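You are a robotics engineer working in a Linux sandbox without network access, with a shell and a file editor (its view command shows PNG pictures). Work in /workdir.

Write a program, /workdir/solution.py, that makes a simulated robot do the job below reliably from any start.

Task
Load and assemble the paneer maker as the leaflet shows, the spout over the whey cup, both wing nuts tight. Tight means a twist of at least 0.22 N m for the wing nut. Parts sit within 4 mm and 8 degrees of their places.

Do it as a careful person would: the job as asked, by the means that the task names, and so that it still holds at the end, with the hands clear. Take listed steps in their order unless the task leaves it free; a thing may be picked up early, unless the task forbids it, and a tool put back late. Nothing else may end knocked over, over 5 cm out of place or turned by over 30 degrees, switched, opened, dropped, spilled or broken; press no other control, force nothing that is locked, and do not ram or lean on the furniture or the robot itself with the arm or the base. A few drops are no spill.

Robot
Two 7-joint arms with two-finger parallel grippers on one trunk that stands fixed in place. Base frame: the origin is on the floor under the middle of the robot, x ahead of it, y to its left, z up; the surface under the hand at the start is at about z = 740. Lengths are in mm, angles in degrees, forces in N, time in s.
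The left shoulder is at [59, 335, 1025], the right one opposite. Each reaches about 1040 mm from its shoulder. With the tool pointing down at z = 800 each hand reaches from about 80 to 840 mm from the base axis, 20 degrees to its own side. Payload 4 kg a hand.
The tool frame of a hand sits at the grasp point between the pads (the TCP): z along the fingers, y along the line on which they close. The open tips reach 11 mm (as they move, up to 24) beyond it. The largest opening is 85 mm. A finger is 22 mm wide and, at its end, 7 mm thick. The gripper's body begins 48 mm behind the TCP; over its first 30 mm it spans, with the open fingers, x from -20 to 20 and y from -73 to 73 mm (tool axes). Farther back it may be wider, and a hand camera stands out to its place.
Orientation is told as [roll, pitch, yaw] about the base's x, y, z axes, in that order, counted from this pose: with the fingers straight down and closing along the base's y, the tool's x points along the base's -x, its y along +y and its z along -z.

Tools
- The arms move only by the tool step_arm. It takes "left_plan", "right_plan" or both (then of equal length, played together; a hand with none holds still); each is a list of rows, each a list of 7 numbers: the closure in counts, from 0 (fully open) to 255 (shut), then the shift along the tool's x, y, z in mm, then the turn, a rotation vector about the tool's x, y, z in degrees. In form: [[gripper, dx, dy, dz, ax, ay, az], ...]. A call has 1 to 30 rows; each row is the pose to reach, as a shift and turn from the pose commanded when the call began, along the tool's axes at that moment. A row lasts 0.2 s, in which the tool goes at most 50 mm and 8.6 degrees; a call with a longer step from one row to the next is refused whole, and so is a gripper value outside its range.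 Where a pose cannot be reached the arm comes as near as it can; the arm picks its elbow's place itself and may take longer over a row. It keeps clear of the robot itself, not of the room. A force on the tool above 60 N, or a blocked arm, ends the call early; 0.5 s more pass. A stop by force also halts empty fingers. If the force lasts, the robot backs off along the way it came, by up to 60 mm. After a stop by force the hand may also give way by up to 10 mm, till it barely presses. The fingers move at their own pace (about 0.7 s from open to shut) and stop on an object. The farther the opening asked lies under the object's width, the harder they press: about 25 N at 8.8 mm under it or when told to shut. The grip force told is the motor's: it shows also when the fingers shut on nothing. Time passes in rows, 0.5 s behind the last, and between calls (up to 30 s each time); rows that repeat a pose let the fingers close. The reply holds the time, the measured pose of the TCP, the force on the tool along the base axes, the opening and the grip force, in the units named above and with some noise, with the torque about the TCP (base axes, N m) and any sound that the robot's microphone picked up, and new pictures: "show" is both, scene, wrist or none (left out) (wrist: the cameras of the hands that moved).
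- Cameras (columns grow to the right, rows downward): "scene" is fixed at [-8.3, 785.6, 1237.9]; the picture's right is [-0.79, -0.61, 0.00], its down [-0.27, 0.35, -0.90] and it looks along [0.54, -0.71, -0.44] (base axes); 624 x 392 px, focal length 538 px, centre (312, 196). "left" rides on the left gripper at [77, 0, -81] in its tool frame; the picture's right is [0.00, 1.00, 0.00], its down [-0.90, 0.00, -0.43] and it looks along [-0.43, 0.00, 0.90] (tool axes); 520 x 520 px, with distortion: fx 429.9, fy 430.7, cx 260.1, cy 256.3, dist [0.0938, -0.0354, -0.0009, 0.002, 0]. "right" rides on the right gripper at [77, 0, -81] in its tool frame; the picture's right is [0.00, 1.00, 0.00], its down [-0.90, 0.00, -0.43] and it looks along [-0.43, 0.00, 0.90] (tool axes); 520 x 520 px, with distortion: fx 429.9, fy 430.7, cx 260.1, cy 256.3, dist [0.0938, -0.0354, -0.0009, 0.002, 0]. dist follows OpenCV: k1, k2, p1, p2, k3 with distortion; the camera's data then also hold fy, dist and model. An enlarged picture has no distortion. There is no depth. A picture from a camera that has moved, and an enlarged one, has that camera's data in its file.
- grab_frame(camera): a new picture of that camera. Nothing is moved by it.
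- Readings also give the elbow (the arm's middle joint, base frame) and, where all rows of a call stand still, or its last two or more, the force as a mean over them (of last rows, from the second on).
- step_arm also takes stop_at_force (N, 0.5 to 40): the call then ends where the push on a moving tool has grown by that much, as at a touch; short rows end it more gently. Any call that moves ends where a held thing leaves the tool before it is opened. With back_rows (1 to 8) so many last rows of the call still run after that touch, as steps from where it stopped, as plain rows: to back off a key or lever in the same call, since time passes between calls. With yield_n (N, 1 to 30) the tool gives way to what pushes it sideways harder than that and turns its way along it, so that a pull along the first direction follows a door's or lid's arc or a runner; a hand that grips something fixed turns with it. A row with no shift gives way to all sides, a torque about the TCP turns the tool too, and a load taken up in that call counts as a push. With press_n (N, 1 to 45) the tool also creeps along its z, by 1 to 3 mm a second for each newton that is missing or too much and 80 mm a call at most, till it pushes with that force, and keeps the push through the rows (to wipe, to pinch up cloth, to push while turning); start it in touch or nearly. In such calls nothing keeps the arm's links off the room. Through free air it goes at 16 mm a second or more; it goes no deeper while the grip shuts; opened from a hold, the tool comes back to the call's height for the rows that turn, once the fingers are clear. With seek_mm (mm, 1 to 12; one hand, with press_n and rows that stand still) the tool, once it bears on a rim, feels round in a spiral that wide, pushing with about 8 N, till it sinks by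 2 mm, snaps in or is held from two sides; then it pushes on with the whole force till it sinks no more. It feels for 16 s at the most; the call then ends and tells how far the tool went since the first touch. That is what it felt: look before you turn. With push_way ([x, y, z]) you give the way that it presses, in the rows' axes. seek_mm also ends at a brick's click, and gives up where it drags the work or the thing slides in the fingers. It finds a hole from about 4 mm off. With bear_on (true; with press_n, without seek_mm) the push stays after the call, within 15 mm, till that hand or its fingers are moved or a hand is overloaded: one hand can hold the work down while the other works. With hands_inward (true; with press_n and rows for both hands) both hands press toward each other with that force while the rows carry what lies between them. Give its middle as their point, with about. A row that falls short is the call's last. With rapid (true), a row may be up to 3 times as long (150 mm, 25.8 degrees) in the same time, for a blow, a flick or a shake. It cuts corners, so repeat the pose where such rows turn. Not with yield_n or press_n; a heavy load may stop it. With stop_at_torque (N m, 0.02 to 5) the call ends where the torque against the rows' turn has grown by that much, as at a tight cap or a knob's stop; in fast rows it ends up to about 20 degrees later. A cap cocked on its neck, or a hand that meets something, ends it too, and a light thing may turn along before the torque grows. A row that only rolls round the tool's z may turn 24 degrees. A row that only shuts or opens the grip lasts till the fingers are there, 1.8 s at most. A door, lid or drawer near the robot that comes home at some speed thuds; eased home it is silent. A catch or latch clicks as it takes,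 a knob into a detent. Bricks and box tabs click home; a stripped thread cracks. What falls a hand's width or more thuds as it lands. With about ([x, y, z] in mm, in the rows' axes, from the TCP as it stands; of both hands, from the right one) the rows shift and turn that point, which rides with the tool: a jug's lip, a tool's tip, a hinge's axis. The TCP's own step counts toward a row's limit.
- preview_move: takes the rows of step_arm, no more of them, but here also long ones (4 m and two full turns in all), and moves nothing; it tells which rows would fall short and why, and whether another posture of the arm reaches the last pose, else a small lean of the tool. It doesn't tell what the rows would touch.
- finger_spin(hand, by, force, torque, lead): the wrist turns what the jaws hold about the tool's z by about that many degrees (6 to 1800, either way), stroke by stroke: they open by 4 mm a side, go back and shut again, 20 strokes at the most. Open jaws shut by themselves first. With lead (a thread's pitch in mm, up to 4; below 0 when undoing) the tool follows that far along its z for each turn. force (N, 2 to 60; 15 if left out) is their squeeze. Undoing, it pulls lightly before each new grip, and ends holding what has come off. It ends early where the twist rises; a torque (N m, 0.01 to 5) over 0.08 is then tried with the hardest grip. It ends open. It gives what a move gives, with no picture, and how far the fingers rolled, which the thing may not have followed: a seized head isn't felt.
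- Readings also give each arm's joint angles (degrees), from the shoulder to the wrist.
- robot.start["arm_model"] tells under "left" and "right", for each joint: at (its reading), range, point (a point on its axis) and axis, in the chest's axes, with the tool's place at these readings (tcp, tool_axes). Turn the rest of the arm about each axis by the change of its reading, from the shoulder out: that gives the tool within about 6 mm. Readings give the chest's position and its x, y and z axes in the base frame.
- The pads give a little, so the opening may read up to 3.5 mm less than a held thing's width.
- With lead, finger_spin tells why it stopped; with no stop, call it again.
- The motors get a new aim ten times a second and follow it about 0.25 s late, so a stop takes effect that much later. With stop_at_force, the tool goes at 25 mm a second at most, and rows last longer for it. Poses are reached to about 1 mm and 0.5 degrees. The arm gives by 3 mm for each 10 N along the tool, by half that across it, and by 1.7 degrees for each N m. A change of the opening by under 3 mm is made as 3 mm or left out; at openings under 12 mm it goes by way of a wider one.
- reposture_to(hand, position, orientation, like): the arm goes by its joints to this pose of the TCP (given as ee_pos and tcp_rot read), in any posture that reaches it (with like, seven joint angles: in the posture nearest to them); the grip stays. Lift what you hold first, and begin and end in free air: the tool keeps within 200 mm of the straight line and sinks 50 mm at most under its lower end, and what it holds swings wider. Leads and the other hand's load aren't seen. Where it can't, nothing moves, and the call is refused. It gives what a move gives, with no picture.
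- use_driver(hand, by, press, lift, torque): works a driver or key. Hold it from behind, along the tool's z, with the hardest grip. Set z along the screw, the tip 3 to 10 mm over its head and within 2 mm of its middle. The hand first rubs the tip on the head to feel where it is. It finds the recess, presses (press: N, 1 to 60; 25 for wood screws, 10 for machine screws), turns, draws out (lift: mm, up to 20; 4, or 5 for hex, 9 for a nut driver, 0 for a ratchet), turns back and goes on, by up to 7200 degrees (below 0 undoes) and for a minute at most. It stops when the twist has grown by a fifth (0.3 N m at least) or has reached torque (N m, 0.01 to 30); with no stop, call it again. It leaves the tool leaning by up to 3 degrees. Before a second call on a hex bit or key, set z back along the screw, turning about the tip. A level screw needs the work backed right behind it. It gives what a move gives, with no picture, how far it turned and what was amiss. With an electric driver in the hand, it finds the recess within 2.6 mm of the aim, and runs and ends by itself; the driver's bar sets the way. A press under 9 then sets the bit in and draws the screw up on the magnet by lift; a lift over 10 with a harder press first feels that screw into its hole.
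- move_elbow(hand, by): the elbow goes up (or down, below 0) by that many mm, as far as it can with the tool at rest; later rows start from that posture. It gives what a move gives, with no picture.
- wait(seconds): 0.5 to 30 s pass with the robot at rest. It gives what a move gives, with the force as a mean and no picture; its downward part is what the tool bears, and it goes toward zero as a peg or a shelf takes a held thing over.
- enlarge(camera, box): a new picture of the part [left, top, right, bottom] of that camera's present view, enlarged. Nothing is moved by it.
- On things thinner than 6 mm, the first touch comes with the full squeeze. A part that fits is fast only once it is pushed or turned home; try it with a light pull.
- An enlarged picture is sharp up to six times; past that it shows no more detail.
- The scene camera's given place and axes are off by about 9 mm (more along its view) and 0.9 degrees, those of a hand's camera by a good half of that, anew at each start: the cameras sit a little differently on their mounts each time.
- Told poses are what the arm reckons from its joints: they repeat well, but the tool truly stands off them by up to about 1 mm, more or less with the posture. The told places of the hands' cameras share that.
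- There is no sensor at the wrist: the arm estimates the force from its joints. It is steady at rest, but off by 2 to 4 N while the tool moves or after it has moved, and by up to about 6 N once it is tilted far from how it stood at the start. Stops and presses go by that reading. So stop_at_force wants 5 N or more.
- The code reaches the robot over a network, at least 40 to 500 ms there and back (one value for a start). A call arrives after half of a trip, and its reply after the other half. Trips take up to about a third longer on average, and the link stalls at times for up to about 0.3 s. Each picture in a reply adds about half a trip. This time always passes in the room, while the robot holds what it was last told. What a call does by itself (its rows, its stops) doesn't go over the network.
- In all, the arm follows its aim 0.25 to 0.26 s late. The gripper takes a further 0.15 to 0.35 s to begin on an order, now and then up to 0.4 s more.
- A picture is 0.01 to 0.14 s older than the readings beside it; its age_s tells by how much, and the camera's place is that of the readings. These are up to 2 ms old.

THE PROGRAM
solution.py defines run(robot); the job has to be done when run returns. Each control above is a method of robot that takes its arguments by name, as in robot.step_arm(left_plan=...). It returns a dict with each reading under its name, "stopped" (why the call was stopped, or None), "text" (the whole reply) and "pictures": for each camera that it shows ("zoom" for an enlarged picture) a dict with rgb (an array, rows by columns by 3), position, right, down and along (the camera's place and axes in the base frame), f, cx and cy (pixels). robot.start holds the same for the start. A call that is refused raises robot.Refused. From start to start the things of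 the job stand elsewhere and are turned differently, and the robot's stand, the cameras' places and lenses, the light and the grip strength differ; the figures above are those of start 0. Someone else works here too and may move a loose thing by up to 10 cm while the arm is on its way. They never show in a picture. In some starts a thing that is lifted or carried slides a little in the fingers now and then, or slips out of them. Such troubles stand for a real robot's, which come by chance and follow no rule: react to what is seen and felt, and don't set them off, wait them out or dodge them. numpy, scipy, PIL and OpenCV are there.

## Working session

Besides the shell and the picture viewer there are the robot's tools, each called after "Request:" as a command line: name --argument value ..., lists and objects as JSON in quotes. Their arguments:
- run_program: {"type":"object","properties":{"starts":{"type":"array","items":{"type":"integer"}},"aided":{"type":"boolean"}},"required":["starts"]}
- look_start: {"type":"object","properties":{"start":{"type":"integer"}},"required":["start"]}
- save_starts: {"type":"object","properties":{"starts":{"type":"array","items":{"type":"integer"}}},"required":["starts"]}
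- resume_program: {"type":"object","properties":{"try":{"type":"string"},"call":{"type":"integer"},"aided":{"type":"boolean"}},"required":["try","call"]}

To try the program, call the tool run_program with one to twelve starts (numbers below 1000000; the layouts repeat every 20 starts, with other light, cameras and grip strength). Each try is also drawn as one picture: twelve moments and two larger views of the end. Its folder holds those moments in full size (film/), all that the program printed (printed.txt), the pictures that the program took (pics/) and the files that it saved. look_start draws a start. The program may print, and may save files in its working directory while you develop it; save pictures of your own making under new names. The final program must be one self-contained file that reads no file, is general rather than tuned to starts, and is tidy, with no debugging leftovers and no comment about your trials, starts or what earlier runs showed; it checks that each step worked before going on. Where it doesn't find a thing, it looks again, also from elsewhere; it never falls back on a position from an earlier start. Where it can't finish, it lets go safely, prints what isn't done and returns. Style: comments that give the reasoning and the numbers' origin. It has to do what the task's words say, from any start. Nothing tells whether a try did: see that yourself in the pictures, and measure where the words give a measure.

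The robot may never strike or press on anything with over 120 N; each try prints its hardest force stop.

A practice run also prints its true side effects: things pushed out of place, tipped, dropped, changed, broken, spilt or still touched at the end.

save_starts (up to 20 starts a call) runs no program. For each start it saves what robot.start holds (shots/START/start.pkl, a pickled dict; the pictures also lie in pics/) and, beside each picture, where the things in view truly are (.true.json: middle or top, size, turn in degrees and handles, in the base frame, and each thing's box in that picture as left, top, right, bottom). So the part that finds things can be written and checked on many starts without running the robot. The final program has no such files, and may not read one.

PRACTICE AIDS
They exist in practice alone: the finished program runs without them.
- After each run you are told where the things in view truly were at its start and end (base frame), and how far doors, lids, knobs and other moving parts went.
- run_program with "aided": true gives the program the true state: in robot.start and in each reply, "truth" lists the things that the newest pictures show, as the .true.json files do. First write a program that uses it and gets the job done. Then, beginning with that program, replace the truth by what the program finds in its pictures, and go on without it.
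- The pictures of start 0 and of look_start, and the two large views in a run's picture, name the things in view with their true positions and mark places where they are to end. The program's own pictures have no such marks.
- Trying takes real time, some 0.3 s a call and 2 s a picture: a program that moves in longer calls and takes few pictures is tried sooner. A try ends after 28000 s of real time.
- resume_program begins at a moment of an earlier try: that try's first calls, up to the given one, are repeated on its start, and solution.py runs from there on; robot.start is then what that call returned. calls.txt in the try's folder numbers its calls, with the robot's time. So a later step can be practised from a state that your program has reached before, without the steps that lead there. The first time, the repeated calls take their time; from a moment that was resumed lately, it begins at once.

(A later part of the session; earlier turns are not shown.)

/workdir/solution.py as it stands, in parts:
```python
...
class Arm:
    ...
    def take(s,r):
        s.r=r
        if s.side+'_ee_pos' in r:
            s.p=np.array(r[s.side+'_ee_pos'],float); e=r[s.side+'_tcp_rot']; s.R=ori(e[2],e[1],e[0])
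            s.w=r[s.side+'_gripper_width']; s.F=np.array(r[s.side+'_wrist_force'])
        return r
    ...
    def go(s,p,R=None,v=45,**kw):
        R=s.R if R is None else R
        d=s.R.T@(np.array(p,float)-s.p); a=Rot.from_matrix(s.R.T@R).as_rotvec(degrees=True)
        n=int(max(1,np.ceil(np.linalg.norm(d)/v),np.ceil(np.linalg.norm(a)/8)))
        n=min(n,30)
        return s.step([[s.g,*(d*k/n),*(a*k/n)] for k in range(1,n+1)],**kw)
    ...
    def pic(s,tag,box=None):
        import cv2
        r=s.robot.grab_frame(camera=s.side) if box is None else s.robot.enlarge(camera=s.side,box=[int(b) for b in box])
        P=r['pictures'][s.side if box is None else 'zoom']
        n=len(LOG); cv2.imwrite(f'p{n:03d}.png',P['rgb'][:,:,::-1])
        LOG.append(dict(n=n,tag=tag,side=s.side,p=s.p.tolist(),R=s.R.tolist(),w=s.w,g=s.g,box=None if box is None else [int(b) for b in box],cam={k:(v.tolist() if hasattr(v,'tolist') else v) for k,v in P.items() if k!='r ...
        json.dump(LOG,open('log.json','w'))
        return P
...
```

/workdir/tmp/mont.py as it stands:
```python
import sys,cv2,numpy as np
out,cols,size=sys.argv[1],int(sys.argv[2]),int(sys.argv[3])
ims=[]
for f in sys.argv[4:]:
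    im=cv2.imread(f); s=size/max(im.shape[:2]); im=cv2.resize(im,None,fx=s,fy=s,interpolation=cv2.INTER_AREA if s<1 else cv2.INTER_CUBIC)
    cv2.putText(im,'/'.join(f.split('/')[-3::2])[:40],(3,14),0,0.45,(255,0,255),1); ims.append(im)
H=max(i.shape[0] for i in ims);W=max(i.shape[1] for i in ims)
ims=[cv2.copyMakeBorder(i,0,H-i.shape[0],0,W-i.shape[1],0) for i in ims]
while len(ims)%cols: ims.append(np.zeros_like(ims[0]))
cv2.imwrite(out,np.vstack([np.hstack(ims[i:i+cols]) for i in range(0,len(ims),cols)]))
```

View /workdir/tmp/m.png

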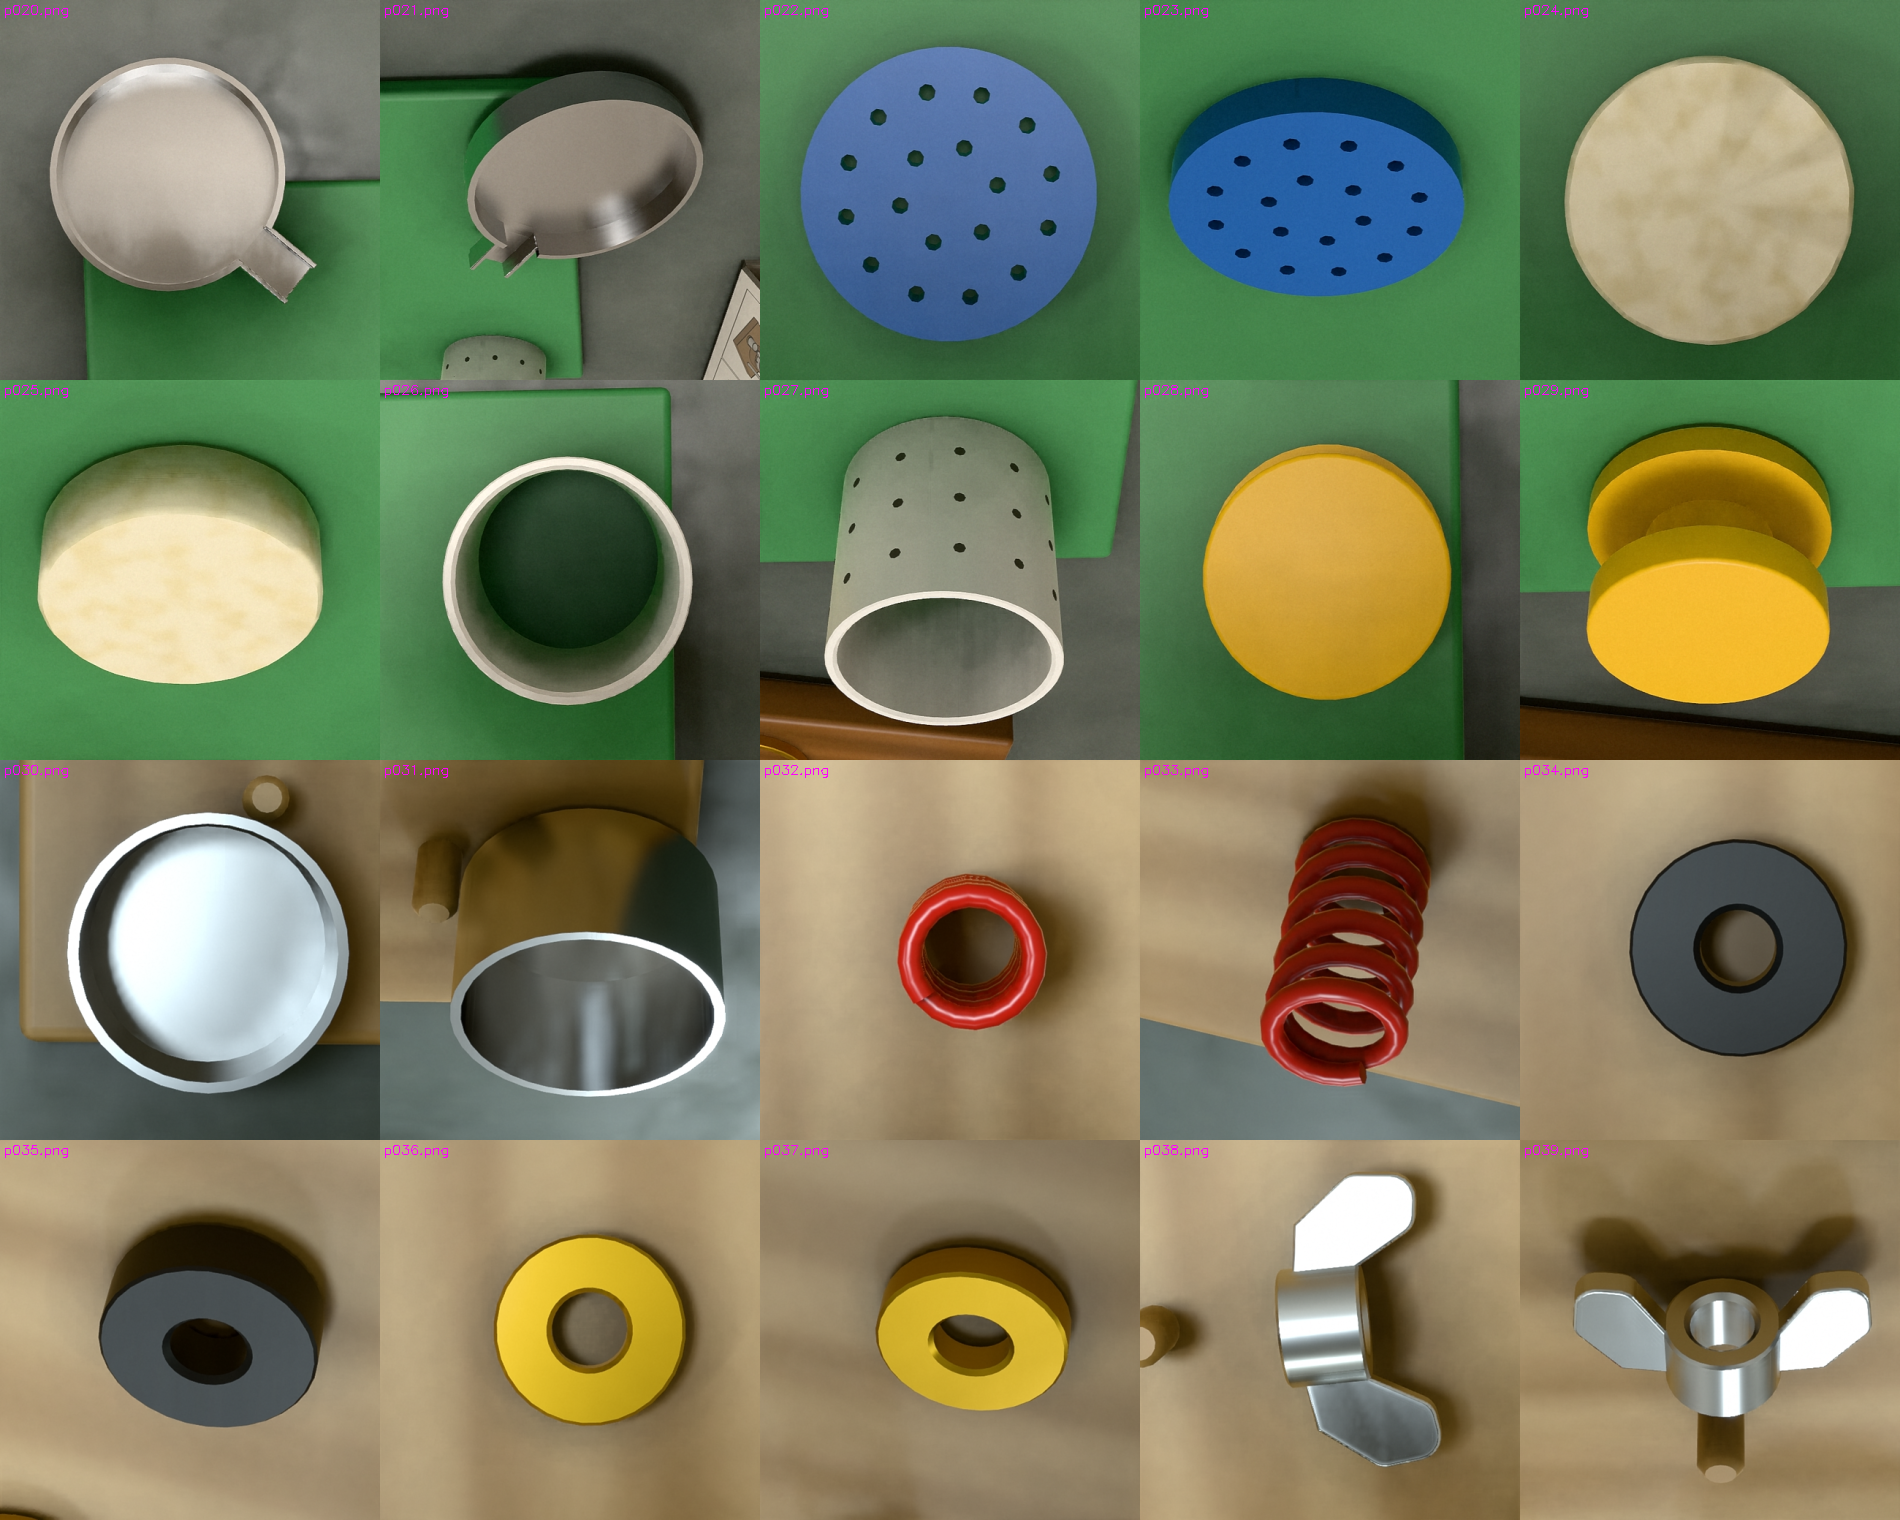

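```bash
cd /workdir; cat > dev/cal0.py <<'E'
import json,cv2,numpy as np,sys,time
from scipy.optimize import least_squares
from scipy.spatial.transform import Rotation as Rot
def load(run): 
    L=json.load(open(run+'/log.json'))
    for e in L:
        e['im']=cv2.imread(f"{run}/p{e['n']:03d}.png");c=e['cam']
        e['C']=np.array(c['position']);e['A']=np.array([c['right'],c['down'],c['along']]).T
        e['K']=np.array([[c['f'],0,c['cx']],[0,c.get('fy',c['f']),c['cy']],[0,0,1]]);e['D']=np.array(c.get('dist',[0]*5),float)
    return L
def calib(V,intr=False,verbose=True):
    sift=cv2.SIFT_create(1500,enable_precise_upscale=True)
    for e in V:
        k,d=sift.detectAndCompute(cv2.cvtColor(e['im'],cv2.COLOR_BGR2GRAY),None)
        e['x']=cv2.undistortPoints(np.array([p.pt for p in k])[:,None],e['K'],e['D'])[:,0];e['d']=d
    P=[]
    for i in range(len(V)):
        for j in range(i):
            m=[a for a,b in cv2.BFMatcher().knnMatch(V[i]['d'],V[j]['d'],k=2) if a.distance<.7*b.distance]
            P+=[(i,a.queryIdx,j,a.trainIdx) for a in m]
    # tracks
    par={}
    def f(a):
        while par.setdefault(a,a)!=a:a=par[a]
        return a
    for i,a,j,b in P:
        ra=V[i]['A']@np.r_[V[i]['x'][a],1];rb=V[j]['A']@np.r_[V[j]['x'][b],1];n=np.cross(ra,rb);n/=np.linalg.norm(n)
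        if abs(n@(V[i]['C']-V[j]['C']))<25: par[f((i,a))]=f((j,b))
    T={}
    for a in list(par):T.setdefault(f(a),[]).append(a)
    T=[t for t in T.values() if len(t)>=3 and len({a[0] for a in t})==len(t)]
    X=np.zeros((len(T),len(V),2));M=np.zeros((len(T),len(V)))
    for n,t in enumerate(T):
        for i,a in t:X[n,i]=V[i]['x'][a];M[n,i]=1
    C0=np.array([e['C'] for e in V]);A0=np.array([e['A'] for e in V])
    def res(x,ret=False):
        w=x[7:].reshape(-1,6)
        C=C0+A0@x[:3]+w[:,:3];A=Rot.from_rotvec(w[:,3:],degrees=True).as_matrix()@A0@Rot.from_rotvec(x[3:6],degrees=True).as_matrix()
        Xs=X*(1+x[6]*intr/100)
        r=np.einsum('vij,nvj->nvi',A,np.dstack([Xs,np.ones(M.shape)]));r/=np.linalg.norm(r,axis=2,keepdims=True)
        Q=(np.eye(3)-r[...,None]*r[...,None,:])*M[...,None,None]
        Pt=np.linalg.solve(Q.sum(1),np.einsum('nvij,vj->ni',Q,C)[...,None])[...,0]
        q=np.einsum('vji,nvj->nvi',A,Pt[:,None]-C)
        e=(q[...,:2]/q[...,2:]-Xs)*430*M[...,None]
        if ret:return e,Pt
        return np.r_[e[M>0].ravel()/.3,(w/[.2,.2,.2,.04,.04,.04]).ravel(),x[:6]/[3,3,3,.3,.3,.3],x[6]]
    x=np.zeros(7+6*len(V))
    for th in (25,3,1,.6):
        e,_=res(x,True);k=np.abs(e).max((1,2))<th;X=X[k];M=M[k]
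        x=least_squares(res,x,loss='soft_l1',f_scale=3).x
    s=least_squares(res,x);x=s.x;sd=np.sqrt(np.diag(np.linalg.inv(s.jac.T@s.jac)))
    e,Pt=res(x,True)
    if verbose:print(len(X),'rms',e[M>0].std().round(2),x[:7].round(2),'sd',sd[:7].round(2));
    return x,Pt
if __name__=='__main__':
    np.set_printoptions(suppress=True,linewidth=160)
    L=load('runs/004_start0')
    for side,o in (('left',0),('right',10)):
        V=L[o:o+10]
        print(np.array([np.r_[np.array(e['R']).T@(e['C']-e['p']),Rot.from_matrix(np.array(e['R']).T@e['A']).as_euler('xyz',degrees=True)] for e in V]).round(2)[:5])
        x,P=calib(V);print(x[7:].reshape(-1,6).round(2));calib(V,True);calib(V[:5]);calib(V[5:]);calib(V[:4]+V[5:7])
        c=np.median(P,0);print(c,np.linalg.svd(P-c)[2][2],np.percentile(P,[1,99],axis=0))
    L=load('runs/003_start0');calib(L[:7])
E
python3 dev/cal0.py; cd runs/004_start0; python3 ../../tmp/mont.py ../../tmp/m.png 3 620 $(ls pics/*zoom.png | head -2) p002.png
```

```text
[[ 76.56   0.88 -81.79 -25.5   -0.07  89.95]
 [ 76.29  -0.65 -81.88 -25.47   0.05  89.89]
 [ 77.5   -0.52 -81.6  -25.48   0.03  90.04]
 [ 78.04   0.72 -81.59 -25.65   0.    90.07]
 [ 76.55   1.1  -81.67 -25.57  -0.09  90.1 ]]
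336 rms 0.19 [ 1.87 -0.91 -6.57  0.08 -0.02 -0.39  0.  ] sd [0.14 0.2  0.56 0.02 0.03 0.05 1.  ]
[[-0.04  0.06 -0.1   0.02  0.01 -0.03]
 [-0.04 -0.05  0.26 -0.02 -0.02 -0.02]
 [ 0.06 -0.12  0.19 -0.    0.   -0.  ]
 [-0.02 -0.04  0.01 -0.01 -0.02  0.02]
 [ 0.23  0.04 -0.16  0.    0.    0.01]
 [ 0.    0.06  0.2   0.01 -0.03  0.03]
 [-0.04 -0.04 -0.23 -0.    0.02  0.01]
 [ 0.   -0.06 -0.36  0.03  0.06 -0.02]
 [-0.06  0.21  0.06  0.03 -0.01 -0.  ]
 [-0.09 -0.07  0.13 -0.02  0.02 -0.  ]]
342 rms 0.19 [ 1.86 -1.14 -6.6   0.08 -0.02 -0.37 -0.35] sd [0.13 0.21 0.55 0.02 0.03 0.05 0.09]
213 rms 0.18 [ 2.16 -0.05  0.04  0.12 -0.14 -0.1   0.  ] sd [0.44 2.94 2.99 0.03 0.13 0.27 1.  ]
180 rms 0.19 [ 1.55 -0.98 -6.23  0.04 -0.01 -0.36 -0.  ] sd [0.54 0.43 0.89 0.05 0.05 0.08 1.  ]
231 rms 0.18 [ 1.87 -0.4  -7.07  0.13 -0.04 -0.3  -0.  ] sd [0.23 0.33 1.06 0.03 0.05 0.09 1.  ]
[781.97898583 152.55874981 896.04261946] [ 0.86559573  0.0045673  -0.50072265] [[711.28653729 -53.06052017 773.18367188]
 [841.09093632 318.57961831 999.14914902]]
[[ 77.2   -0.79 -80.16 -25.68   0.14  89.84]
 [ 76.83   0.05 -80.82 -25.5    0.06  89.83]
 [ 76.87  -0.12 -80.38 -25.4    0.05  89.92]
 [ 76.49  -0.08 -80.23 -25.44   0.    89.98]
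 [ 76.7    0.55 -80.52 -25.43  -0.12  89.85]]
522 rms 0.18 [-0.81 -0.93  5.5   0.21 -0.36 -0.31  0.  ] sd [0.11 0.18 0.56 0.02 0.02 0.05 1.  ]
[[ 0.33  0.07 -0.2   0.    0.   -0.  ]
 [ 0.05 -0.09 -0.27  0.01  0.    0.02]
 [ 0.    0.01  0.05 -0.01  0.02  0.01]
 [-0.12  0.08  0.21  0.01 -0.    0.02]
 [-0.1   0.08 -0.06  0.    0.02 -0.02]
 [ 0.06  0.1   0.1  -0.02  0.01  0.03]
 [-0.02 -0.01 -0.1   0.01 -0.01 -0.01]
 [ 0.06 -0.25 -0.01  0.02  0.04 -0.01]
 [-0.13 -0.03  0.3   0.03 -0.02 -0.02]
 [-0.13  0.05 -0.01  0.01 -0.    0.01]]
519 rms 0.18 [-0.81 -1.16  5.33  0.19 -0.36 -0.32 -0.26] sd [0.11 0.19 0.56 0.02 0.02 0.05 0.08]
274 rms 0.17 [-0.73  3.42  1.69  0.21 -0.41 -0.16  0.  ] sd [0.41 2.67 2.93 0.03 0.13 0.27 1.  ]
337 rms 0.18 [-1.63 -1.06  5.02  0.19 -0.29 -0.23 -0.  ] sd [0.5  0.42 0.85 0.06 0.05 0.07 1.  ]
332 rms 0.17 [-0.99 -0.87  5.05  0.17 -0.32 -0.38  0.  ] sd [0.2  0.31 1.02 0.03 0.05 0.09 1.  ]
[782.75017724 138.03781403 893.24792888] [ 0.86649817  0.00615079 -0.49914236] [[707.81539989 -72.44856209 759.42297466]
 [842.3616306  318.19985294 998.8756692 ]]
5 rms 0.16 [-1.26  0.22 -0.03  0.4  -0.32 -0.09 -0.  ] sd [1.14 2.99 3.   0.1  0.16 0.27 1.  ]
```

View /workdir/tmp/m.png

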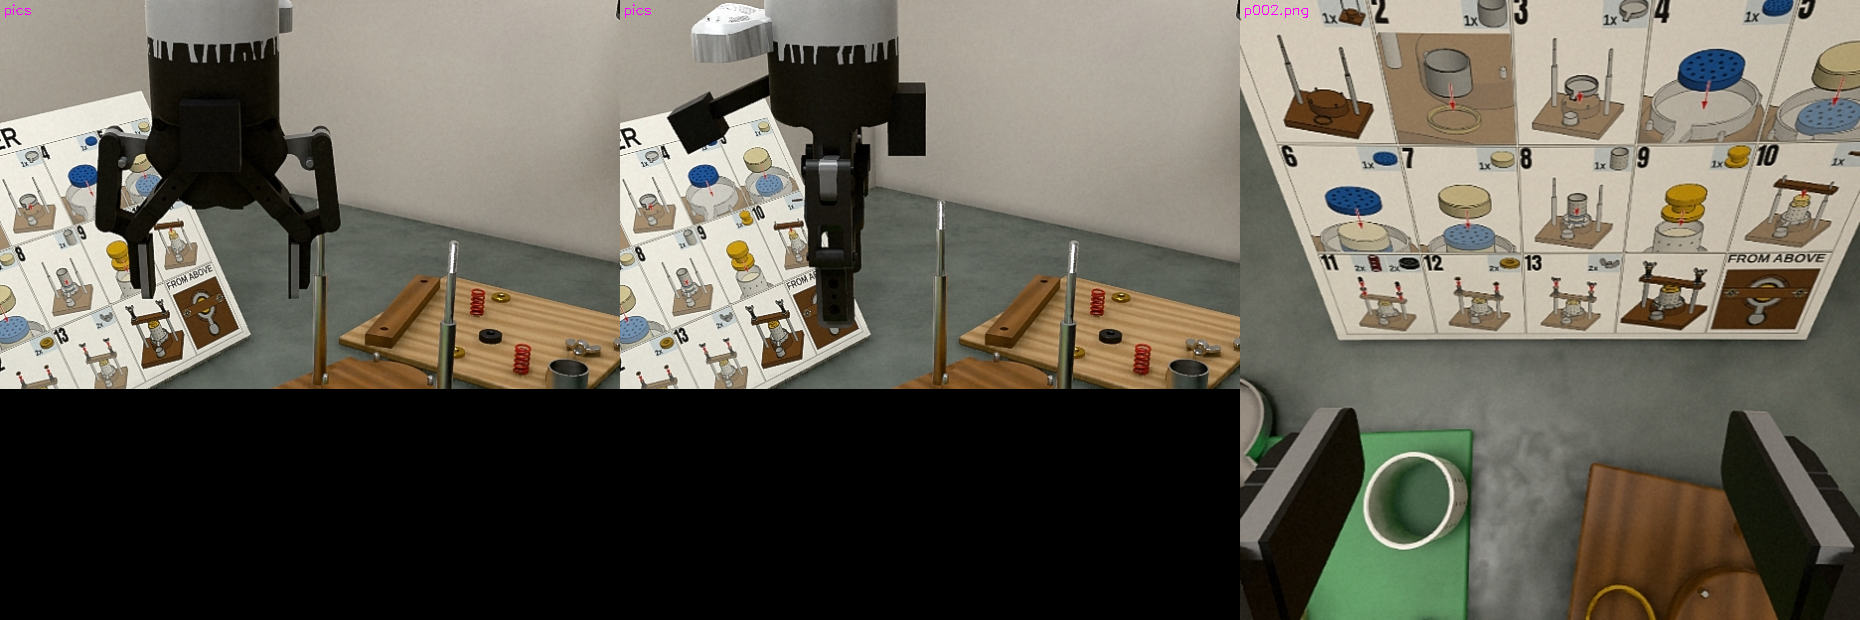

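```bash
cd /workdir; cat > tmp/k.py <<'E'
import pickle,numpy as np,sys,re
sys.path.insert(0,'dev')
from cal0 import *
np.set_printoptions(suppress=True,linewidth=170,precision=2)
def fk(m,q):
    R=np.eye(3);t=np.zeros(3);P=[];A=[]
    for p,a,q0,qi in zip(m['point'],m['axis'],m['at'],q):
        p=np.array(p);a=np.array(a)/np.linalg.norm(a);P.append(R@p+t);A.append(R@a)
        Ri=Rot.from_rotvec(a*(qi-q0),degrees=True).as_matrix();t=R@(p-Ri@p)+t;R=R@Ri
    return np.array(P),np.array(A),R@m['tcp']+t,R@np.array(m['tool_axes']).T
for s in (0,4):
  d=pickle.load(open(f'shots/{s}/start.pkl','rb'))
  for side in ('left','right')[:2-(s>0)]:
    P,A,t,R=fk(d['arm_model'][side],[0]*7);print(np.c_[P,A],t,R.ravel())
L=load('runs/004_start0')
for side in('left','right'):
    V=[e for e in L if e['side']==side]
    print(np.array([np.r_[e['p'],e['C']-e['p']-np.array(e['R'])@[77,0,-81]] for e in V])[::2])
for o in (0,10):
    V=[dict(e) for e in L[o:o+10]]
    for e in V: e['C']=e['p']+np.array(e['R'])@[77,0,-81]
    x,_=calib(V,True);print(x[7:].reshape(-1,6).std(0))
    x,_=calib(L[o:o+10],True);print(x[7:].reshape(-1,6).std(0))
E
python3 tmp/k.py
```

```text
[[  60.    330.   -128.4     0.      0.     -1.  ]
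 [  60.03  335.36   -0.     -0.      1.      0.  ]
 [  59.99  341.76  210.41    0.      0.      1.  ]
 [  60.01  335.42  420.79   -0.      1.      0.  ]
 [  60.08  329.    629.26    0.     -0.      1.  ]
 [  60.06  328.8   735.1     0.      1.      0.  ]
 [  60.07  328.6   902.6     0.     -0.      1.  ]] [  60.14  328.55 1044.6 ] [-1. -0.  0.  0. -1. -0.  0. -0.  1.]
[[  60.   -330.   -128.4     0.      0.      1.  ]
 [  59.98 -335.38    0.     -0.      1.      0.  ]
 [  60.03 -341.73  210.43   -0.      0.     -1.  ]
 [  60.04 -335.37  420.82    0.      1.      0.  ]
 [  60.14 -328.99  629.19   -0.      0.     -1.  ]
 [  60.17 -328.83  735.16   -0.      1.      0.  ]
 [  60.19 -328.65  902.56   -0.      0.     -1.  ]] [  60.2  -328.6  1044.66] [-1.  0.  0. -0. -1. -0.  0. -0.  1.]
[[  60.    330.   -128.4     0.      0.     -1.  ]
 [  60.01  335.44    0.      0.      1.      0.  ]
 [  59.98  341.78  210.42   -0.     -0.      1.  ]
 [  59.94  335.41  420.79   -0.      1.     -0.  ]
 [  59.95  329.01  629.21   -0.      0.      1.  ]
 [  59.91  328.89  735.12    0.      1.      0.  ]
 [  59.89  328.7   902.62   -0.      0.      1.  ]] [  59.89  328.79 1044.62] [-1. -0. -0.  0. -1.  0. -0.  0.  1.]
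[[ 570.1   139.8  1080.3    -0.48    0.98    0.63]
 [ 569.6   140.1  1079.5    -0.07    0.51    0.78]
 [ 569.7   140.3  1080.5     0.09    0.88    1.04]
 [ 518.9   139.3  1060.1     0.6     0.75    0.85]
 [ 599.    -20.4  1080.1    -0.29    0.17    0.17]
 [ 585.3   411.6   913.9    -0.18    0.66    1.08]
 [ 358.    368.6   910.2     1.01    1.34    0.99]
 [ 454.9   342.8   915.      0.83    1.22    1.37]
 [ 541.1   237.9   936.8    -0.09    0.5     1.38]
 [ 430.6   231.4   923.8     0.11    1.16    0.69]]
[[ 570.8   140.5  1077.1     0.26   -0.68   -0.92]
 [ 570.2   139.9  1080.1     0.34    0.12   -0.53]
 [ 569.8   140.2  1079.9     0.41    0.62   -0.27]
 [ 520.3   139.9  1060.2     0.67    0.33   -0.77]
 [ 599.4   -19.   1080.1     0.46    0.31   -0.45]
 [ 316.5  -165.    888.4     0.61   -0.12   -0.43]
 [ 375.   -173.8   891.7     0.49    0.     -0.7 ]
 [ 436.8  -231.1   880.1     0.59    0.93   -0.7 ]
 [ 483.3  -347.7   877.6     0.75    0.07   -0.15]
 [ 352.9  -269.6   882.9     0.68    0.09   -0.45]
 [ 553.1  -235.4   882.7     0.32   -0.41   -0.39]
 [ 563.2  -275.    875.1     0.57    0.47   -0.26]
 [ 553.4  -265.5   882.2     0.83    0.25   -0.38]
 [ 552.   -263.8   883.3     0.93    0.25   -0.58]
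 [ 550.8  -263.4   884.4     0.88    0.44   -0.58]
 [ 463.8    30.9  1106.4     0.79    0.18   -0.39]
 [ 465.3   147.9  1064.8     0.78    0.37   -0.46]]
339 rms 0.19 [ 2.06 -0.98 -7.16  0.08 -0.02 -0.37 -0.33] sd [0.14 0.21 0.56 0.02 0.03 0.05 0.09]
[0.19 0.15 0.29 0.02 0.03 0.03]
342 rms 0.19 [ 1.86 -1.14 -6.6   0.08 -0.02 -0.37 -0.35] sd [0.13 0.21 0.55 0.02 0.03 0.05 0.09]
[0.09 0.09 0.21 0.02 0.03 0.02]
527 rms 0.18 [-0.95 -0.68  4.35  0.2  -0.37 -0.27 -0.28] sd [0.11 0.19 0.56 0.02 0.02 0.05 0.08]
[0.17 0.18 0.27 0.02 0.03 0.02]
519 rms 0.18 [-0.81 -1.16  5.33  0.19 -0.36 -0.32 -0.26] sd [0.11 0.19 0.56 0.02 0.02 0.05 0.08]
[0.13 0.09 0.16 0.02 0.02 0.02]
```

```bash
cd /workdir; mkdir -p src; cat > src/00_head.py <<'E'
"""Load and assemble the paneer maker."""
import itertools

import cv2
import numpy as np
from scipy.optimize import least_squares
from scipy.spatial.transform import Rotation

# ---------------------------------------------------------------- poses
# Poses are 4 x 4 matrices; lengths are in mm and angles in degrees.

EX, EY, EZ = np.eye(3)


class Setback(Exception):
    """A step did not work out; the caller looks again and has another go."""


def unit(v):
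    v = np.asarray(v, float)
    return v / np.maximum(np.linalg.norm(v, axis=-1, keepdims=True), 1e-9)


def length(v):
    return float(np.linalg.norm(v))


def angle_between(a, b):
    return float(np.degrees(np.arccos(np.clip(unit(a) @ unit(b), -1, 1))))


def shift(*xyz):
    pose = np.eye(4)
    pose[:3, 3] = np.ravel(xyz)
    return pose


def turn(vector):
    """The pose that turns by a rotation vector."""
    pose = np.eye(4)
    pose[:3, :3] = cv2.Rodrigues(np.radians(np.asarray(vector, float)))[0]
    return pose


def turn_vector(pose):
    return Rotation.from_matrix(pose[..., :3, :3]).as_rotvec(degrees=True)


def inverse(pose):
    return np.linalg.inv(pose)


def carry(pose, points):
    """Points of a pose's own frame, told in the outer frame."""
    return np.asarray(points, float) @ pose[:3, :3].T + pose[:3, 3]


def swing(a, b):
    """The shortest rotation vector that takes direction a to direction b."""
    return unit(np.cross(a, b)) * angle_between(a, b)


def turned_about(point, vector):
    return shift(point) @ turn(vector) @ shift(-np.asarray(point, float))


def heading(v):
    return float(np.degrees(np.arctan2(v[1], v[0])))


def level(degrees):
    """The level unit vectors with these headings."""
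    a = np.radians(degrees)
    return np.stack([np.cos(a), np.sin(a), np.zeros_like(a)], -1)


def tilt_of(pose):
    return angle_between(pose[:3, 2], EZ)


FINGERS_DOWN = np.diag([-1.0, 1.0, -1.0, 1.0])

E
cat > src/10_view.py <<'E'

# ---------------------------------------------------------------- pictures

# The told place of a hand's camera in the tool frame (axes: right, down, along).
MOUNT = shift(77, 0, -81) @ turn(-25.5 * EY) @ turn(90 * EZ)
FOCAL, FRAME = 430.0, 520


class View:
    """An undistorted picture of a hand's camera with the poses of camera and tool."""

    def __init__(self, picture, opening, error):
        self.told = np.eye(4)
        self.told[:3] = np.column_stack([picture[k] for k in ("right", "down", "along", "position")])
        self.tool = self.told @ inverse(MOUNT)
        self.opening = opening
        self.told_focal = np.array([picture["f"], picture.get("fy", picture["f"])], float)
        self.centre = np.array([picture["cx"], picture["cy"]], float)
        self.rgb = np.ascontiguousarray(picture["rgb"], np.uint8)
        if np.any(picture.get("dist", 0)):
            lens = np.diag([*self.told_focal, 1.0])
            lens[:2, 2] = self.centre
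            maps = cv2.initUndistortRectifyMap(lens, np.asarray(picture["dist"], float), None, lens,
                                               self.rgb.shape[1::-1], cv2.CV_32FC1)
            self.rgb = cv2.remap(self.rgb, *maps, cv2.INTER_CUBIC, borderMode=cv2.BORDER_REPLICATE)
        self.correct(error)

    def correct(self, error):
        """Apply the camera's own error: shift (mm), turn (degrees), focal length (per cent)."""
        self.pose = self.told @ shift(error[:3]) @ turn(error[3:6])
        self.eye = self.pose[:3, 3]
        self.focal = self.told_focal * (1 + error[6] / 100)

    def project(self, points):
        local = (np.asarray(points, float) - self.eye) @ self.pose[:3, :3]
        return local[..., :2] / np.maximum(local[..., 2:], 1.0) * self.focal + self.centre

    def rays(self, pixels):
        flat = (np.asarray(pixels, float) - self.centre) / self.focal
        return unit(np.concatenate([flat, np.ones_like(flat[..., :1])], -1) @ self.pose[:3, :3].T)

    def at_height(self, pixels, z):
        rays = self.rays(pixels)
        return self.eye + rays * (z - self.eye[2]) / np.minimum(rays[..., 2:], -1e-3)

    def scale_at(self, point):
        """Pixels to the millimetre at this point."""
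        return self.focal[0] / max((point - self.eye) @ self.pose[:3, 2], 1.0)

E
cat > src/20_arm.py <<'E'

# ---------------------------------------------------------------- the arms

UPPER_ARM, FOREARM, WRIST_TO_TCP = 420.8, 314.3, 309.5    # from the told arm model
SHOULDER = np.array([60.0, 330.0, 1025.0])                # the left one
# Joint ranges to plan in: inside the told ones, and off the stretched elbow and wrist.
JOINT_LOW = np.array([-150, -60, -1, 20, -125, 14, -158])
JOINT_HIGH = np.array([150, 110, 1, 140, 125, 110, 158])
FULL_OPENING = 85.2


def between(start, end, extra_roll=0.0, step=45.0, step_angle=8.0):
    """Poses on the straight way; the tool's z swings the short way while it rolls evenly."""
    lean = swing(start[:3, 2], end[:3, 2])
    rest = inverse(turn(lean) @ start) @ end
    roll = heading(rest[:2, 0]) + extra_roll
    way = end[:3, 3] - start[:3, 3]
    count = int(np.ceil(max(length(way) / step, np.hypot(length(lean), roll) / step_angle, 1)))
    poses = []
    for part in np.arange(1, count + 1) / count:
        pose = turn(lean * part) @ start @ turn(roll * part * EZ)
        pose[:3, 3] = start[:3, 3] + way * part
        poses.append(pose)
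    return poses


class Arm:
    """One arm with its gripper and camera."""

    def __init__(self, robot, side):
        self.robot, self.side = robot, side
        self.sign = 1 if side == "left" else -1
        self.shoulder = SHOULDER * [1, self.sign, 1]
        self.camera_error = np.zeros(7)
        self.offset = np.zeros(3)      # from the told TCP to the one that the camera's place implies
        self.closure = 0.0
        self.read(robot.start)
        self.aim = self.pose

    def read(self, reply):
        self.reply = reply
        self.stopped = reply.get("stopped")
        if self.side + "_ee_pos" in reply:
            pose = shift(reply[self.side + "_ee_pos"] + self.offset)
            pose[:3, :3] = Rotation.from_euler("xyz", reply[self.side + "_tcp_rot"], degrees=True).as_matrix()
            self.pose = pose @ FINGERS_DOWN
            self.opening = reply[self.side + "_gripper_width"]
            self.squeeze = reply[self.side + "_gripper_force"]
            self.force = np.array(reply[self.side + "_wrist_force"], float)
            self.torque = np.array(reply[self.side + "_ft_torque"], float)
            self.joints = np.array(reply[self.side + "_joint angles"], float)
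        return reply

    def posture(self, poses):
        """Joint angles for these tool poses with the elbow straight up (third joint at zero)."""
        mirror = np.diag([1.0, self.sign, 1.0, 1.0])
        poses = mirror @ np.asarray(poses).reshape(-1, 4, 4) @ mirror
        wrist = poses[:, :3, 3] - WRIST_TO_TCP * poses[:, :3, 2] - SHOULDER
        around = np.arctan2(wrist[:, 1], wrist[:, 0])
        bend = ((wrist ** 2).sum(1) - UPPER_ARM ** 2 - FOREARM ** 2) / (2 * UPPER_ARM * FOREARM)
        elbow = np.arccos(np.clip(bend, -1, 1))
        lift = (np.arctan2(np.hypot(wrist[:, 0], wrist[:, 1]), wrist[:, 2])
                - np.arctan2(FOREARM * np.sin(elbow), UPPER_ARM + FOREARM * np.cos(elbow)))
        forearm = Rotation.from_euler("ZY", np.column_stack([around, lift + elbow])).as_matrix()
        hand = forearm.transpose(0, 2, 1) @ poses[:, :3, :3] * [-1, -1, 1]
        return np.degrees(np.column_stack([
            -around, lift, np.zeros(len(poses)), elbow, np.arctan2(hand[:, 1, 2], hand[:, 0, 2]),
            np.arccos(np.clip(hand[:, 2, 2], -1, 1)), np.arctan2(hand[:, 2, 1], -hand[:, 2, 0])]))

    def reaches(self, poses):
        joints = self.posture(poses)
        return ((joints > JOINT_LOW) & (joints < JOINT_HIGH)).all(1)

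    def way(self, start, end, **steps):
        """The straight way, rolling round the side that the last joint allows; None if there is none."""
        for extra_roll in (0, -360, 360):
            poses = between(start, end, extra_roll, **steps)
            joints = self.posture([start] + poses)
            inside = (joints[1:] > JOINT_LOW - 6) & (joints[1:] < JOINT_HIGH + 4)
            if inside.all() and np.abs(np.diff(joints, axis=0)).max() < 60:
                return poses
        return None

    def play(self, poses, **options):
        """Go through the poses. Returns False if the robot stopped on the way."""
        for first in range(0, len(poses), 21):     # 21 rows stay under a half turn
            part = poses[first:first + 21]
            steps = inverse(self.aim) @ np.array(part)
            rows = np.column_stack([np.full(len(part), self.closure), steps[:, :3, 3], turn_vector(steps)])
            self.read(self.robot.step_arm(**{self.side + "_plan": rows.round(3).tolist()}, **options))
            self.aim = self.pose if self.stopped else part[-1]
            if self.stopped:
                return False
        return True

    def move(self, pose, step=45.0, step_angle=8.0, **options):
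        return self.play(between(self.aim, pose, 0, step, step_angle), **options)

    def set_opening(self, width, wait=True):
        self.closure = float(np.clip(round(255 * (1 - width / FULL_OPENING)), 0, 255))
        if wait:
            self.play([self.aim])

    def reposture(self, pose):
        """Go by the joints to the elbow-up posture at this pose."""
        angles = Rotation.from_matrix((pose @ FINGERS_DOWN)[:3, :3]).as_euler("xyz", degrees=True)
        self.read(self.robot.reposture_to(hand=self.side, position=(pose[:3, 3] - self.offset).tolist(),
                                          orientation=angles.tolist(), like=self.posture(pose)[0].tolist()))
        self.aim = self.pose if self.stopped else pose

    def look(self, point=None, radius=None):
        """A picture: the whole one, or enlarged round a point."""
        if point is None:
            picture = self.robot.grab_frame(camera=self.side)["pictures"][self.side]
        else:
            error = self.camera_error
            local = carry(inverse(self.pose @ MOUNT @ shift(error[:3]) @ turn(error[3:6])), point)
            depth = max(local[2], 1.0)
            half = np.clip(FOCAL * radius / depth, FRAME / 12, FRAME / 2 - 1)     # sharp up to six times
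            middle = np.clip(FRAME / 2 + FOCAL * local[:2] / depth, half, FRAME - half)
            box = [int(round(v)) for v in (*(middle - half), *(middle + half))]
            picture = self.robot.enlarge(camera=self.side, box=box)["pictures"]["zoom"]
        return View(picture, self.opening, self.camera_error)

E
cat > dev/rec.py <<'E'

# ======== DEV ONLY
import pickle,time
class Rec:
    """wraps the robot: logs calls, keeps truth"""
    def __init__(s,robot,quiet=False):
        s._r=robot;s.start=robot.start;s.Refused=robot.Refused;s.truth=robot.start.get('truth');s.n=0;s.f=open('calls_full.txt','w');s.pics=[];s.w={k:robot.start.get(k+'_gripper_width',85) for k in('left','right')};s.tag='';s.t=0
    def __getattr__(s,name):
        fn=getattr(s._r,name)
        def call(**kw):
            s.n+=1
            brief={k:(v if not k.endswith('_plan') else (len(v),v[-1])) for k,v in kw.items()}
            try: r=fn(**kw)
            except s.Refused as e:
                print(s.n,'REFUSED',name,brief,e);print('##',s.n,name,brief,'REFUSED',e,file=s.f,flush=True);raise
            if r.get('truth'): s.truth=r['truth']
            s.t=r.get('t',s.t)
            for k in s.w: s.w[k]=r.get(k+'_gripper_width',s.w[k])
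            side='left' if 'left' in str(kw.get('hand',''))+str(kw.get('camera',''))+' '.join(kw) else 'right'
            other='right' if side=='left' else 'left'
            print('##',s.n,name,brief,'=>',' | '.join(l.replace(side+'_','') for l in r['text'].split('\n') if not l.startswith((other,'chest',side+'_elbow',side+' joints allow'))),file=s.f,flush=True)
            for c,P in (r.get('pictures') or {}).items():
                d={k:v for k,v in P.items() if k!='rgb'};d['jpg']=cv2.imencode('.png',P['rgb'][:,:,::-1],[cv2.IMWRITE_PNG_COMPRESSION,1])[1]
                with open('views.pkl','ab') as f: pickle.dump(dict(n=s.n,cam=kw.get('camera',c),zoom=c=='zoom',w=s.w.get(kw.get('camera',c),85),tag=s.tag,truth=r.get('truth'),pic={k:v for k,v in d.items() if k!='jpg'}),f)
            return r
        return call
    def things(s,name): return [t for t in s.truth if t['name']==name]
np.set_printoptions(suppress=True,precision=2,linewidth=170)
E
sed -i "s/;d\['jpg'\]=cv2.imencode.*$//" dev/rec.py
cat > dev/t1.py <<'E'
def run(robot):
    robot=Rec(robot)
    L,R=Arm(robot,'left'),Arm(robot,'right')
    def rep(A,tag): 
        d=inverse(A.aim)@A.pose; print(tag,robot.t,(A.pose-A.aim)[:3,3],turn_vector(d),A.joints,A.force,A.stopped)
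    for A in (L,R):
        P=shift(400,330*A.sign,1110)@turn(EZ*90*A.sign)@FINGERS_DOWN
        print(A.posture(P));A.reposture(P);rep(A,'repost');A.read(robot.wait(seconds=.5));rep(A,'wait')
    print(R.reply['text'])
    A=R
    for yaw,p in ((-270,(500,-250,1050)),(-60,(400,-300,1050)),(-180,(600,-300,1050))):
        A.play(A.way(A.aim,shift(p)@turn(EZ*yaw)@FINGERS_DOWN));rep(A,'go');v=A.look();print((v.tool-A.aim)[:3,3],turn_vector(inverse(A.aim)@v.tool));A.read(robot.wait(seconds=.5));rep(A,'wait');v=A.look();print((v.tool-A.aim)[:3,3],turn_vector(inverse(A.aim)@v.tool))
    A.look([600,-300,750],60);A.look([550,-200,750],30);A.look([650,-150,750],30)
    A.reposture(A.aim);rep(A,'repost')
    for d in ([0,0,-20],[.3,0,0],[.3,0,0],[.3,0,0],[-.3,0,0],[-.3,0,0],[-.3,0,0],[0,1,0],[0,-.3,0],[0,-.3,0],[0,0,-10],[0,0,10]):
        A.move(shift(d)@A.aim);rep(A,d);v=A.look([600,-300,750],30);print('     cam',(v.tool-A.aim)[:3,3],turn_vector(inverse(A.aim)@v.tool))
E
cat > build.sh <<'E'
#!/bin/bash
# build.sh [dev files...]
cd /workdir; cat src/*.py "$@" > solution.py; python3 -m py_compile solution.py
E
chmod +x build.sh; ./build.sh dev/rec.py dev/t1.py
```

```text
(no output)
```

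Request:
run_program --starts '[4]'

```text
start 4: the program ran to its end; ended at 58 s after 46 calls; force stops 0; side effects: none; picture: runs/005_start4/film.png
truly, at the start (base frame, mm): paneer maker base middle [645.0, 73.0, 846.0], turned -1.0 degrees; drip dish middle [815.0, 496.0, 758.0], turned -8.0 degrees; whey cup middle [638.0, -278.0, 762.0], turned -171.0 degrees; drain disc middle [773.0, 246.0, 751.0], turned -45.0 degrees; cake of curd middle [669.0, 465.0, 758.0], turned -90.0 degrees; drain disc middle [557.0, 375.0, 754.0], turned -94.0 degrees; cake of curd middle [533.0, 247.0, 754.0], turned 24.0 degrees; cheese hoop middle [756.0, 379.0, 781.0], turned -113.0 degrees; follower middle [591.0, 486.0, 768.0], turned -142.0 degrees; press bar middle [798.0, -241.0, 757.0], turned 86.0 degrees; spring seat middle [724.0, -266.0, 754.0], turned -55.0 degrees; press spring middle [567.0, -125.0, 765.0], turned -90.0 degrees; thick washer middle [567.0, -248.0, 752.0], turned -132.0 degrees; spring seat middle [701.0, -173.0, 754.0], turned 167.0 degrees; press spring middle [539.0, -162.0, 765.0], turned 102.0 degrees; thick washer middle [701.0, -120.0, 752.0], turned 91.0 degrees
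truly, at the end (base frame, mm): paneer maker base middle [645.0, 73.0, 846.0], turned -1.0 degrees; drip dish middle [815.0, 496.0, 758.0], turned -8.0 degrees; whey cup middle [638.0, -278.0, 762.0], turned -171.0 degrees; drain disc middle [773.0, 246.0, 751.0], turned -45.0 degrees; cake of curd middle [669.0, 465.0, 758.0], turned -90.0 degrees; drain disc middle [557.0, 375.0, 754.0], turned -94.0 degrees; cake of curd middle [533.0, 247.0, 754.0], turned 24.0 degrees; cheese hoop middle [756.0, 379.0, 781.0], turned -113.0 degrees; follower middle [591.0, 486.0, 768.0], turned -142.0 degrees; press bar middle [798.0, -241.0, 757.0], turned 86.0 degrees; spring seat middle [724.0, -266.0, 754.0], turned -55.0 degrees; press spring middle [567.0, -125.0, 765.0], turned -90.0 degrees; thick washer middle [567.0, -248.0, 752.0], turned -132.0 degrees; spring seat middle [701.0, -173.0, 754.0], turned 167.0 degrees; press spring middle [539.0, -162.0, 765.0], turned 102.0 degrees; thick washer middle [701.0, -120.0, 752.0], turned 91.0 degrees
 [ 1.5  0.7 -1.3] None
[-0.51  0.39  0.13] [ 0.12 -0.17 -0.1 ]
wait 30.1 [-0.1  0.1  0.3] [ 0.1 -0.1 -0.1] [ -3.6   5.6  -9.4 100.    1.1  74.6 114. ] [ 1.3  0.7 -1.8] None
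[-0.53  0.47  0.23] [ 0.11 -0.18 -0.07]
go 34.7 [0.2 0.1 0.2] [-0.2 -0.1 -0.1] [ 8.8 32.7 11.  61.  -5.7 86.8  0.9] [ 0.9  0.  -0.7] None
[-0.26  0.6  -0.33] [-0.35  0.1  -0.23]
wait 36.5 [-0.3  0.  -0.1] [-0.2  0.  -0.2] [ 8.8 32.6 11.  61.2 -5.7 86.6  1.1] [ 1.3 -0.4 -1.2] None
[-0.45  0.44 -0.33] [-0.35  0.1  -0.27]
repost 40.0 [ 0.1 -0.7 -0.1] [-0.2  0.  -0.2] [ 4.1 32.6  1.9 61.  -0.8 86.4 -2.2] [ 1.   0.8 -2.3] None
[0, 0, -20] 41.0 [-0.1 -0.3  0.2] [-0.2  0.  -0.3] [ 4.1 32.9  1.9 64.2 -0.8 83.  -2.2] [-0.3  1.6 -0.8] None
     cam [-0.89  0.25 -0.81] [-0.35  0.08 -0.27]
[0.3, 0, 0] 42.4 [0.1 0.3 0. ] [-0.2  0.  -0.2] [ 4.2 33.   1.9 64.  -0.8 83.1 -2.3] [-0.5  1.2 -0.7] None
     cam [-0.15  0.75 -0.53] [-0.34  0.1  -0.27]
[0.3, 0, 0] 43.9 [-0.1  0.3 -0.2] [-0.2  0.  -0.2] [ 4.2 33.   1.9 64.  -0.8 83.  -2.3] [-0.5  1.1 -0.7] None
     cam [-0.45  0.75 -0.43] [-0.34  0.1  -0.27]
[0.3, 0, 0] 45.3 [-0.4  0.3 -0.2] [-0.2  0.  -0.2] [ 4.2 33.   1.9 64.  -0.8 83.  -2.3] [-0.5  1.1 -0.8] None
     cam [-0.75  0.75 -0.53] [-0.34  0.1  -0.27]
[-0.3, 0, 0] 46.9 [-0.1  0.3 -0.2] [-0.2  0.  -0.2] [ 4.2 33.   1.9 64.  -0.8 83.  -2.3] [-0.5  1.2 -0.9] None
     cam [-0.45  0.75 -0.43] [-0.34  0.1  -0.27]
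[-0.3, 0, 0] 48.4 [ 0.2  0.3 -0.2] [-0.2  0.  -0.2] [ 4.2 33.   1.9 64.  -0.8 83.  -2.3] [-0.5  1.1 -0.8] None
     cam [-0.15  0.65 -0.43] [-0.34  0.1  -0.27]
[-0.3, 0, 0] 49.8 [-0.5  0.2 -0.4] [-0.2  0.  -0.3] [ 4.2 32.9  1.9 64.2 -0.8 82.9 -2.2] [-0.8  1.3 -0.5] None
     cam [-0.96  0.29 -0.43] [-0.33  0.1  -0.26]
[0, 1, 0] 51.3 [0.  0.4 0. ] [-0.2  0.  -0.2] [ 4.3 32.9  1.9 64.1 -0.8 83.  -2.4] [ 1.5  0.2 -2.8] None
     cam [-0.49  0.64 -0.41] [-0.35  0.08 -0.27]
[0, -0.3, 0] 52.8 [0.  0.6 0.1] [-0.2  0.  -0.2] [ 4.3 32.9  1.9 64.1 -0.8 83.  -2.4] [ 1.6  0.2 -2.8] None
     cam [-0.48  0.85 -0.31] [-0.34  0.08 -0.27]
[0, -0.3, 0] 54.4 [ 0.5 -0.1  0.2] [-0.2  0.  -0.2] [ 4.2 33.   1.9 64.  -0.8 83.  -2.3] [ 0.3  1.2 -3.2] None
     cam [ 0.35  0.36 -0.33] [-0.33  0.1  -0.27]
[0, 0, -10] 55.9 [-0.1  0.   0.3] [-0.2  0.  -0.2] [ 3.2 33.1 -0.1 65.5  0.3 81.4 -3. ] [ 1.6 -0.1 -2. ] None
     cam [-0.78  0.34 -0.11] [-0.33  0.08 -0.29]
[0, 0, 10] 57.4 [-0.4  0.   0. ] [-0.2  0.1 -0.2] [ 3.2 32.8  0.  64.2  0.2 82.9 -3. ] [ 2.8  0.3 -2.6] None
     cam [-0.76  0.14 -0.43] [-0.34  0.1  -0.28]
```

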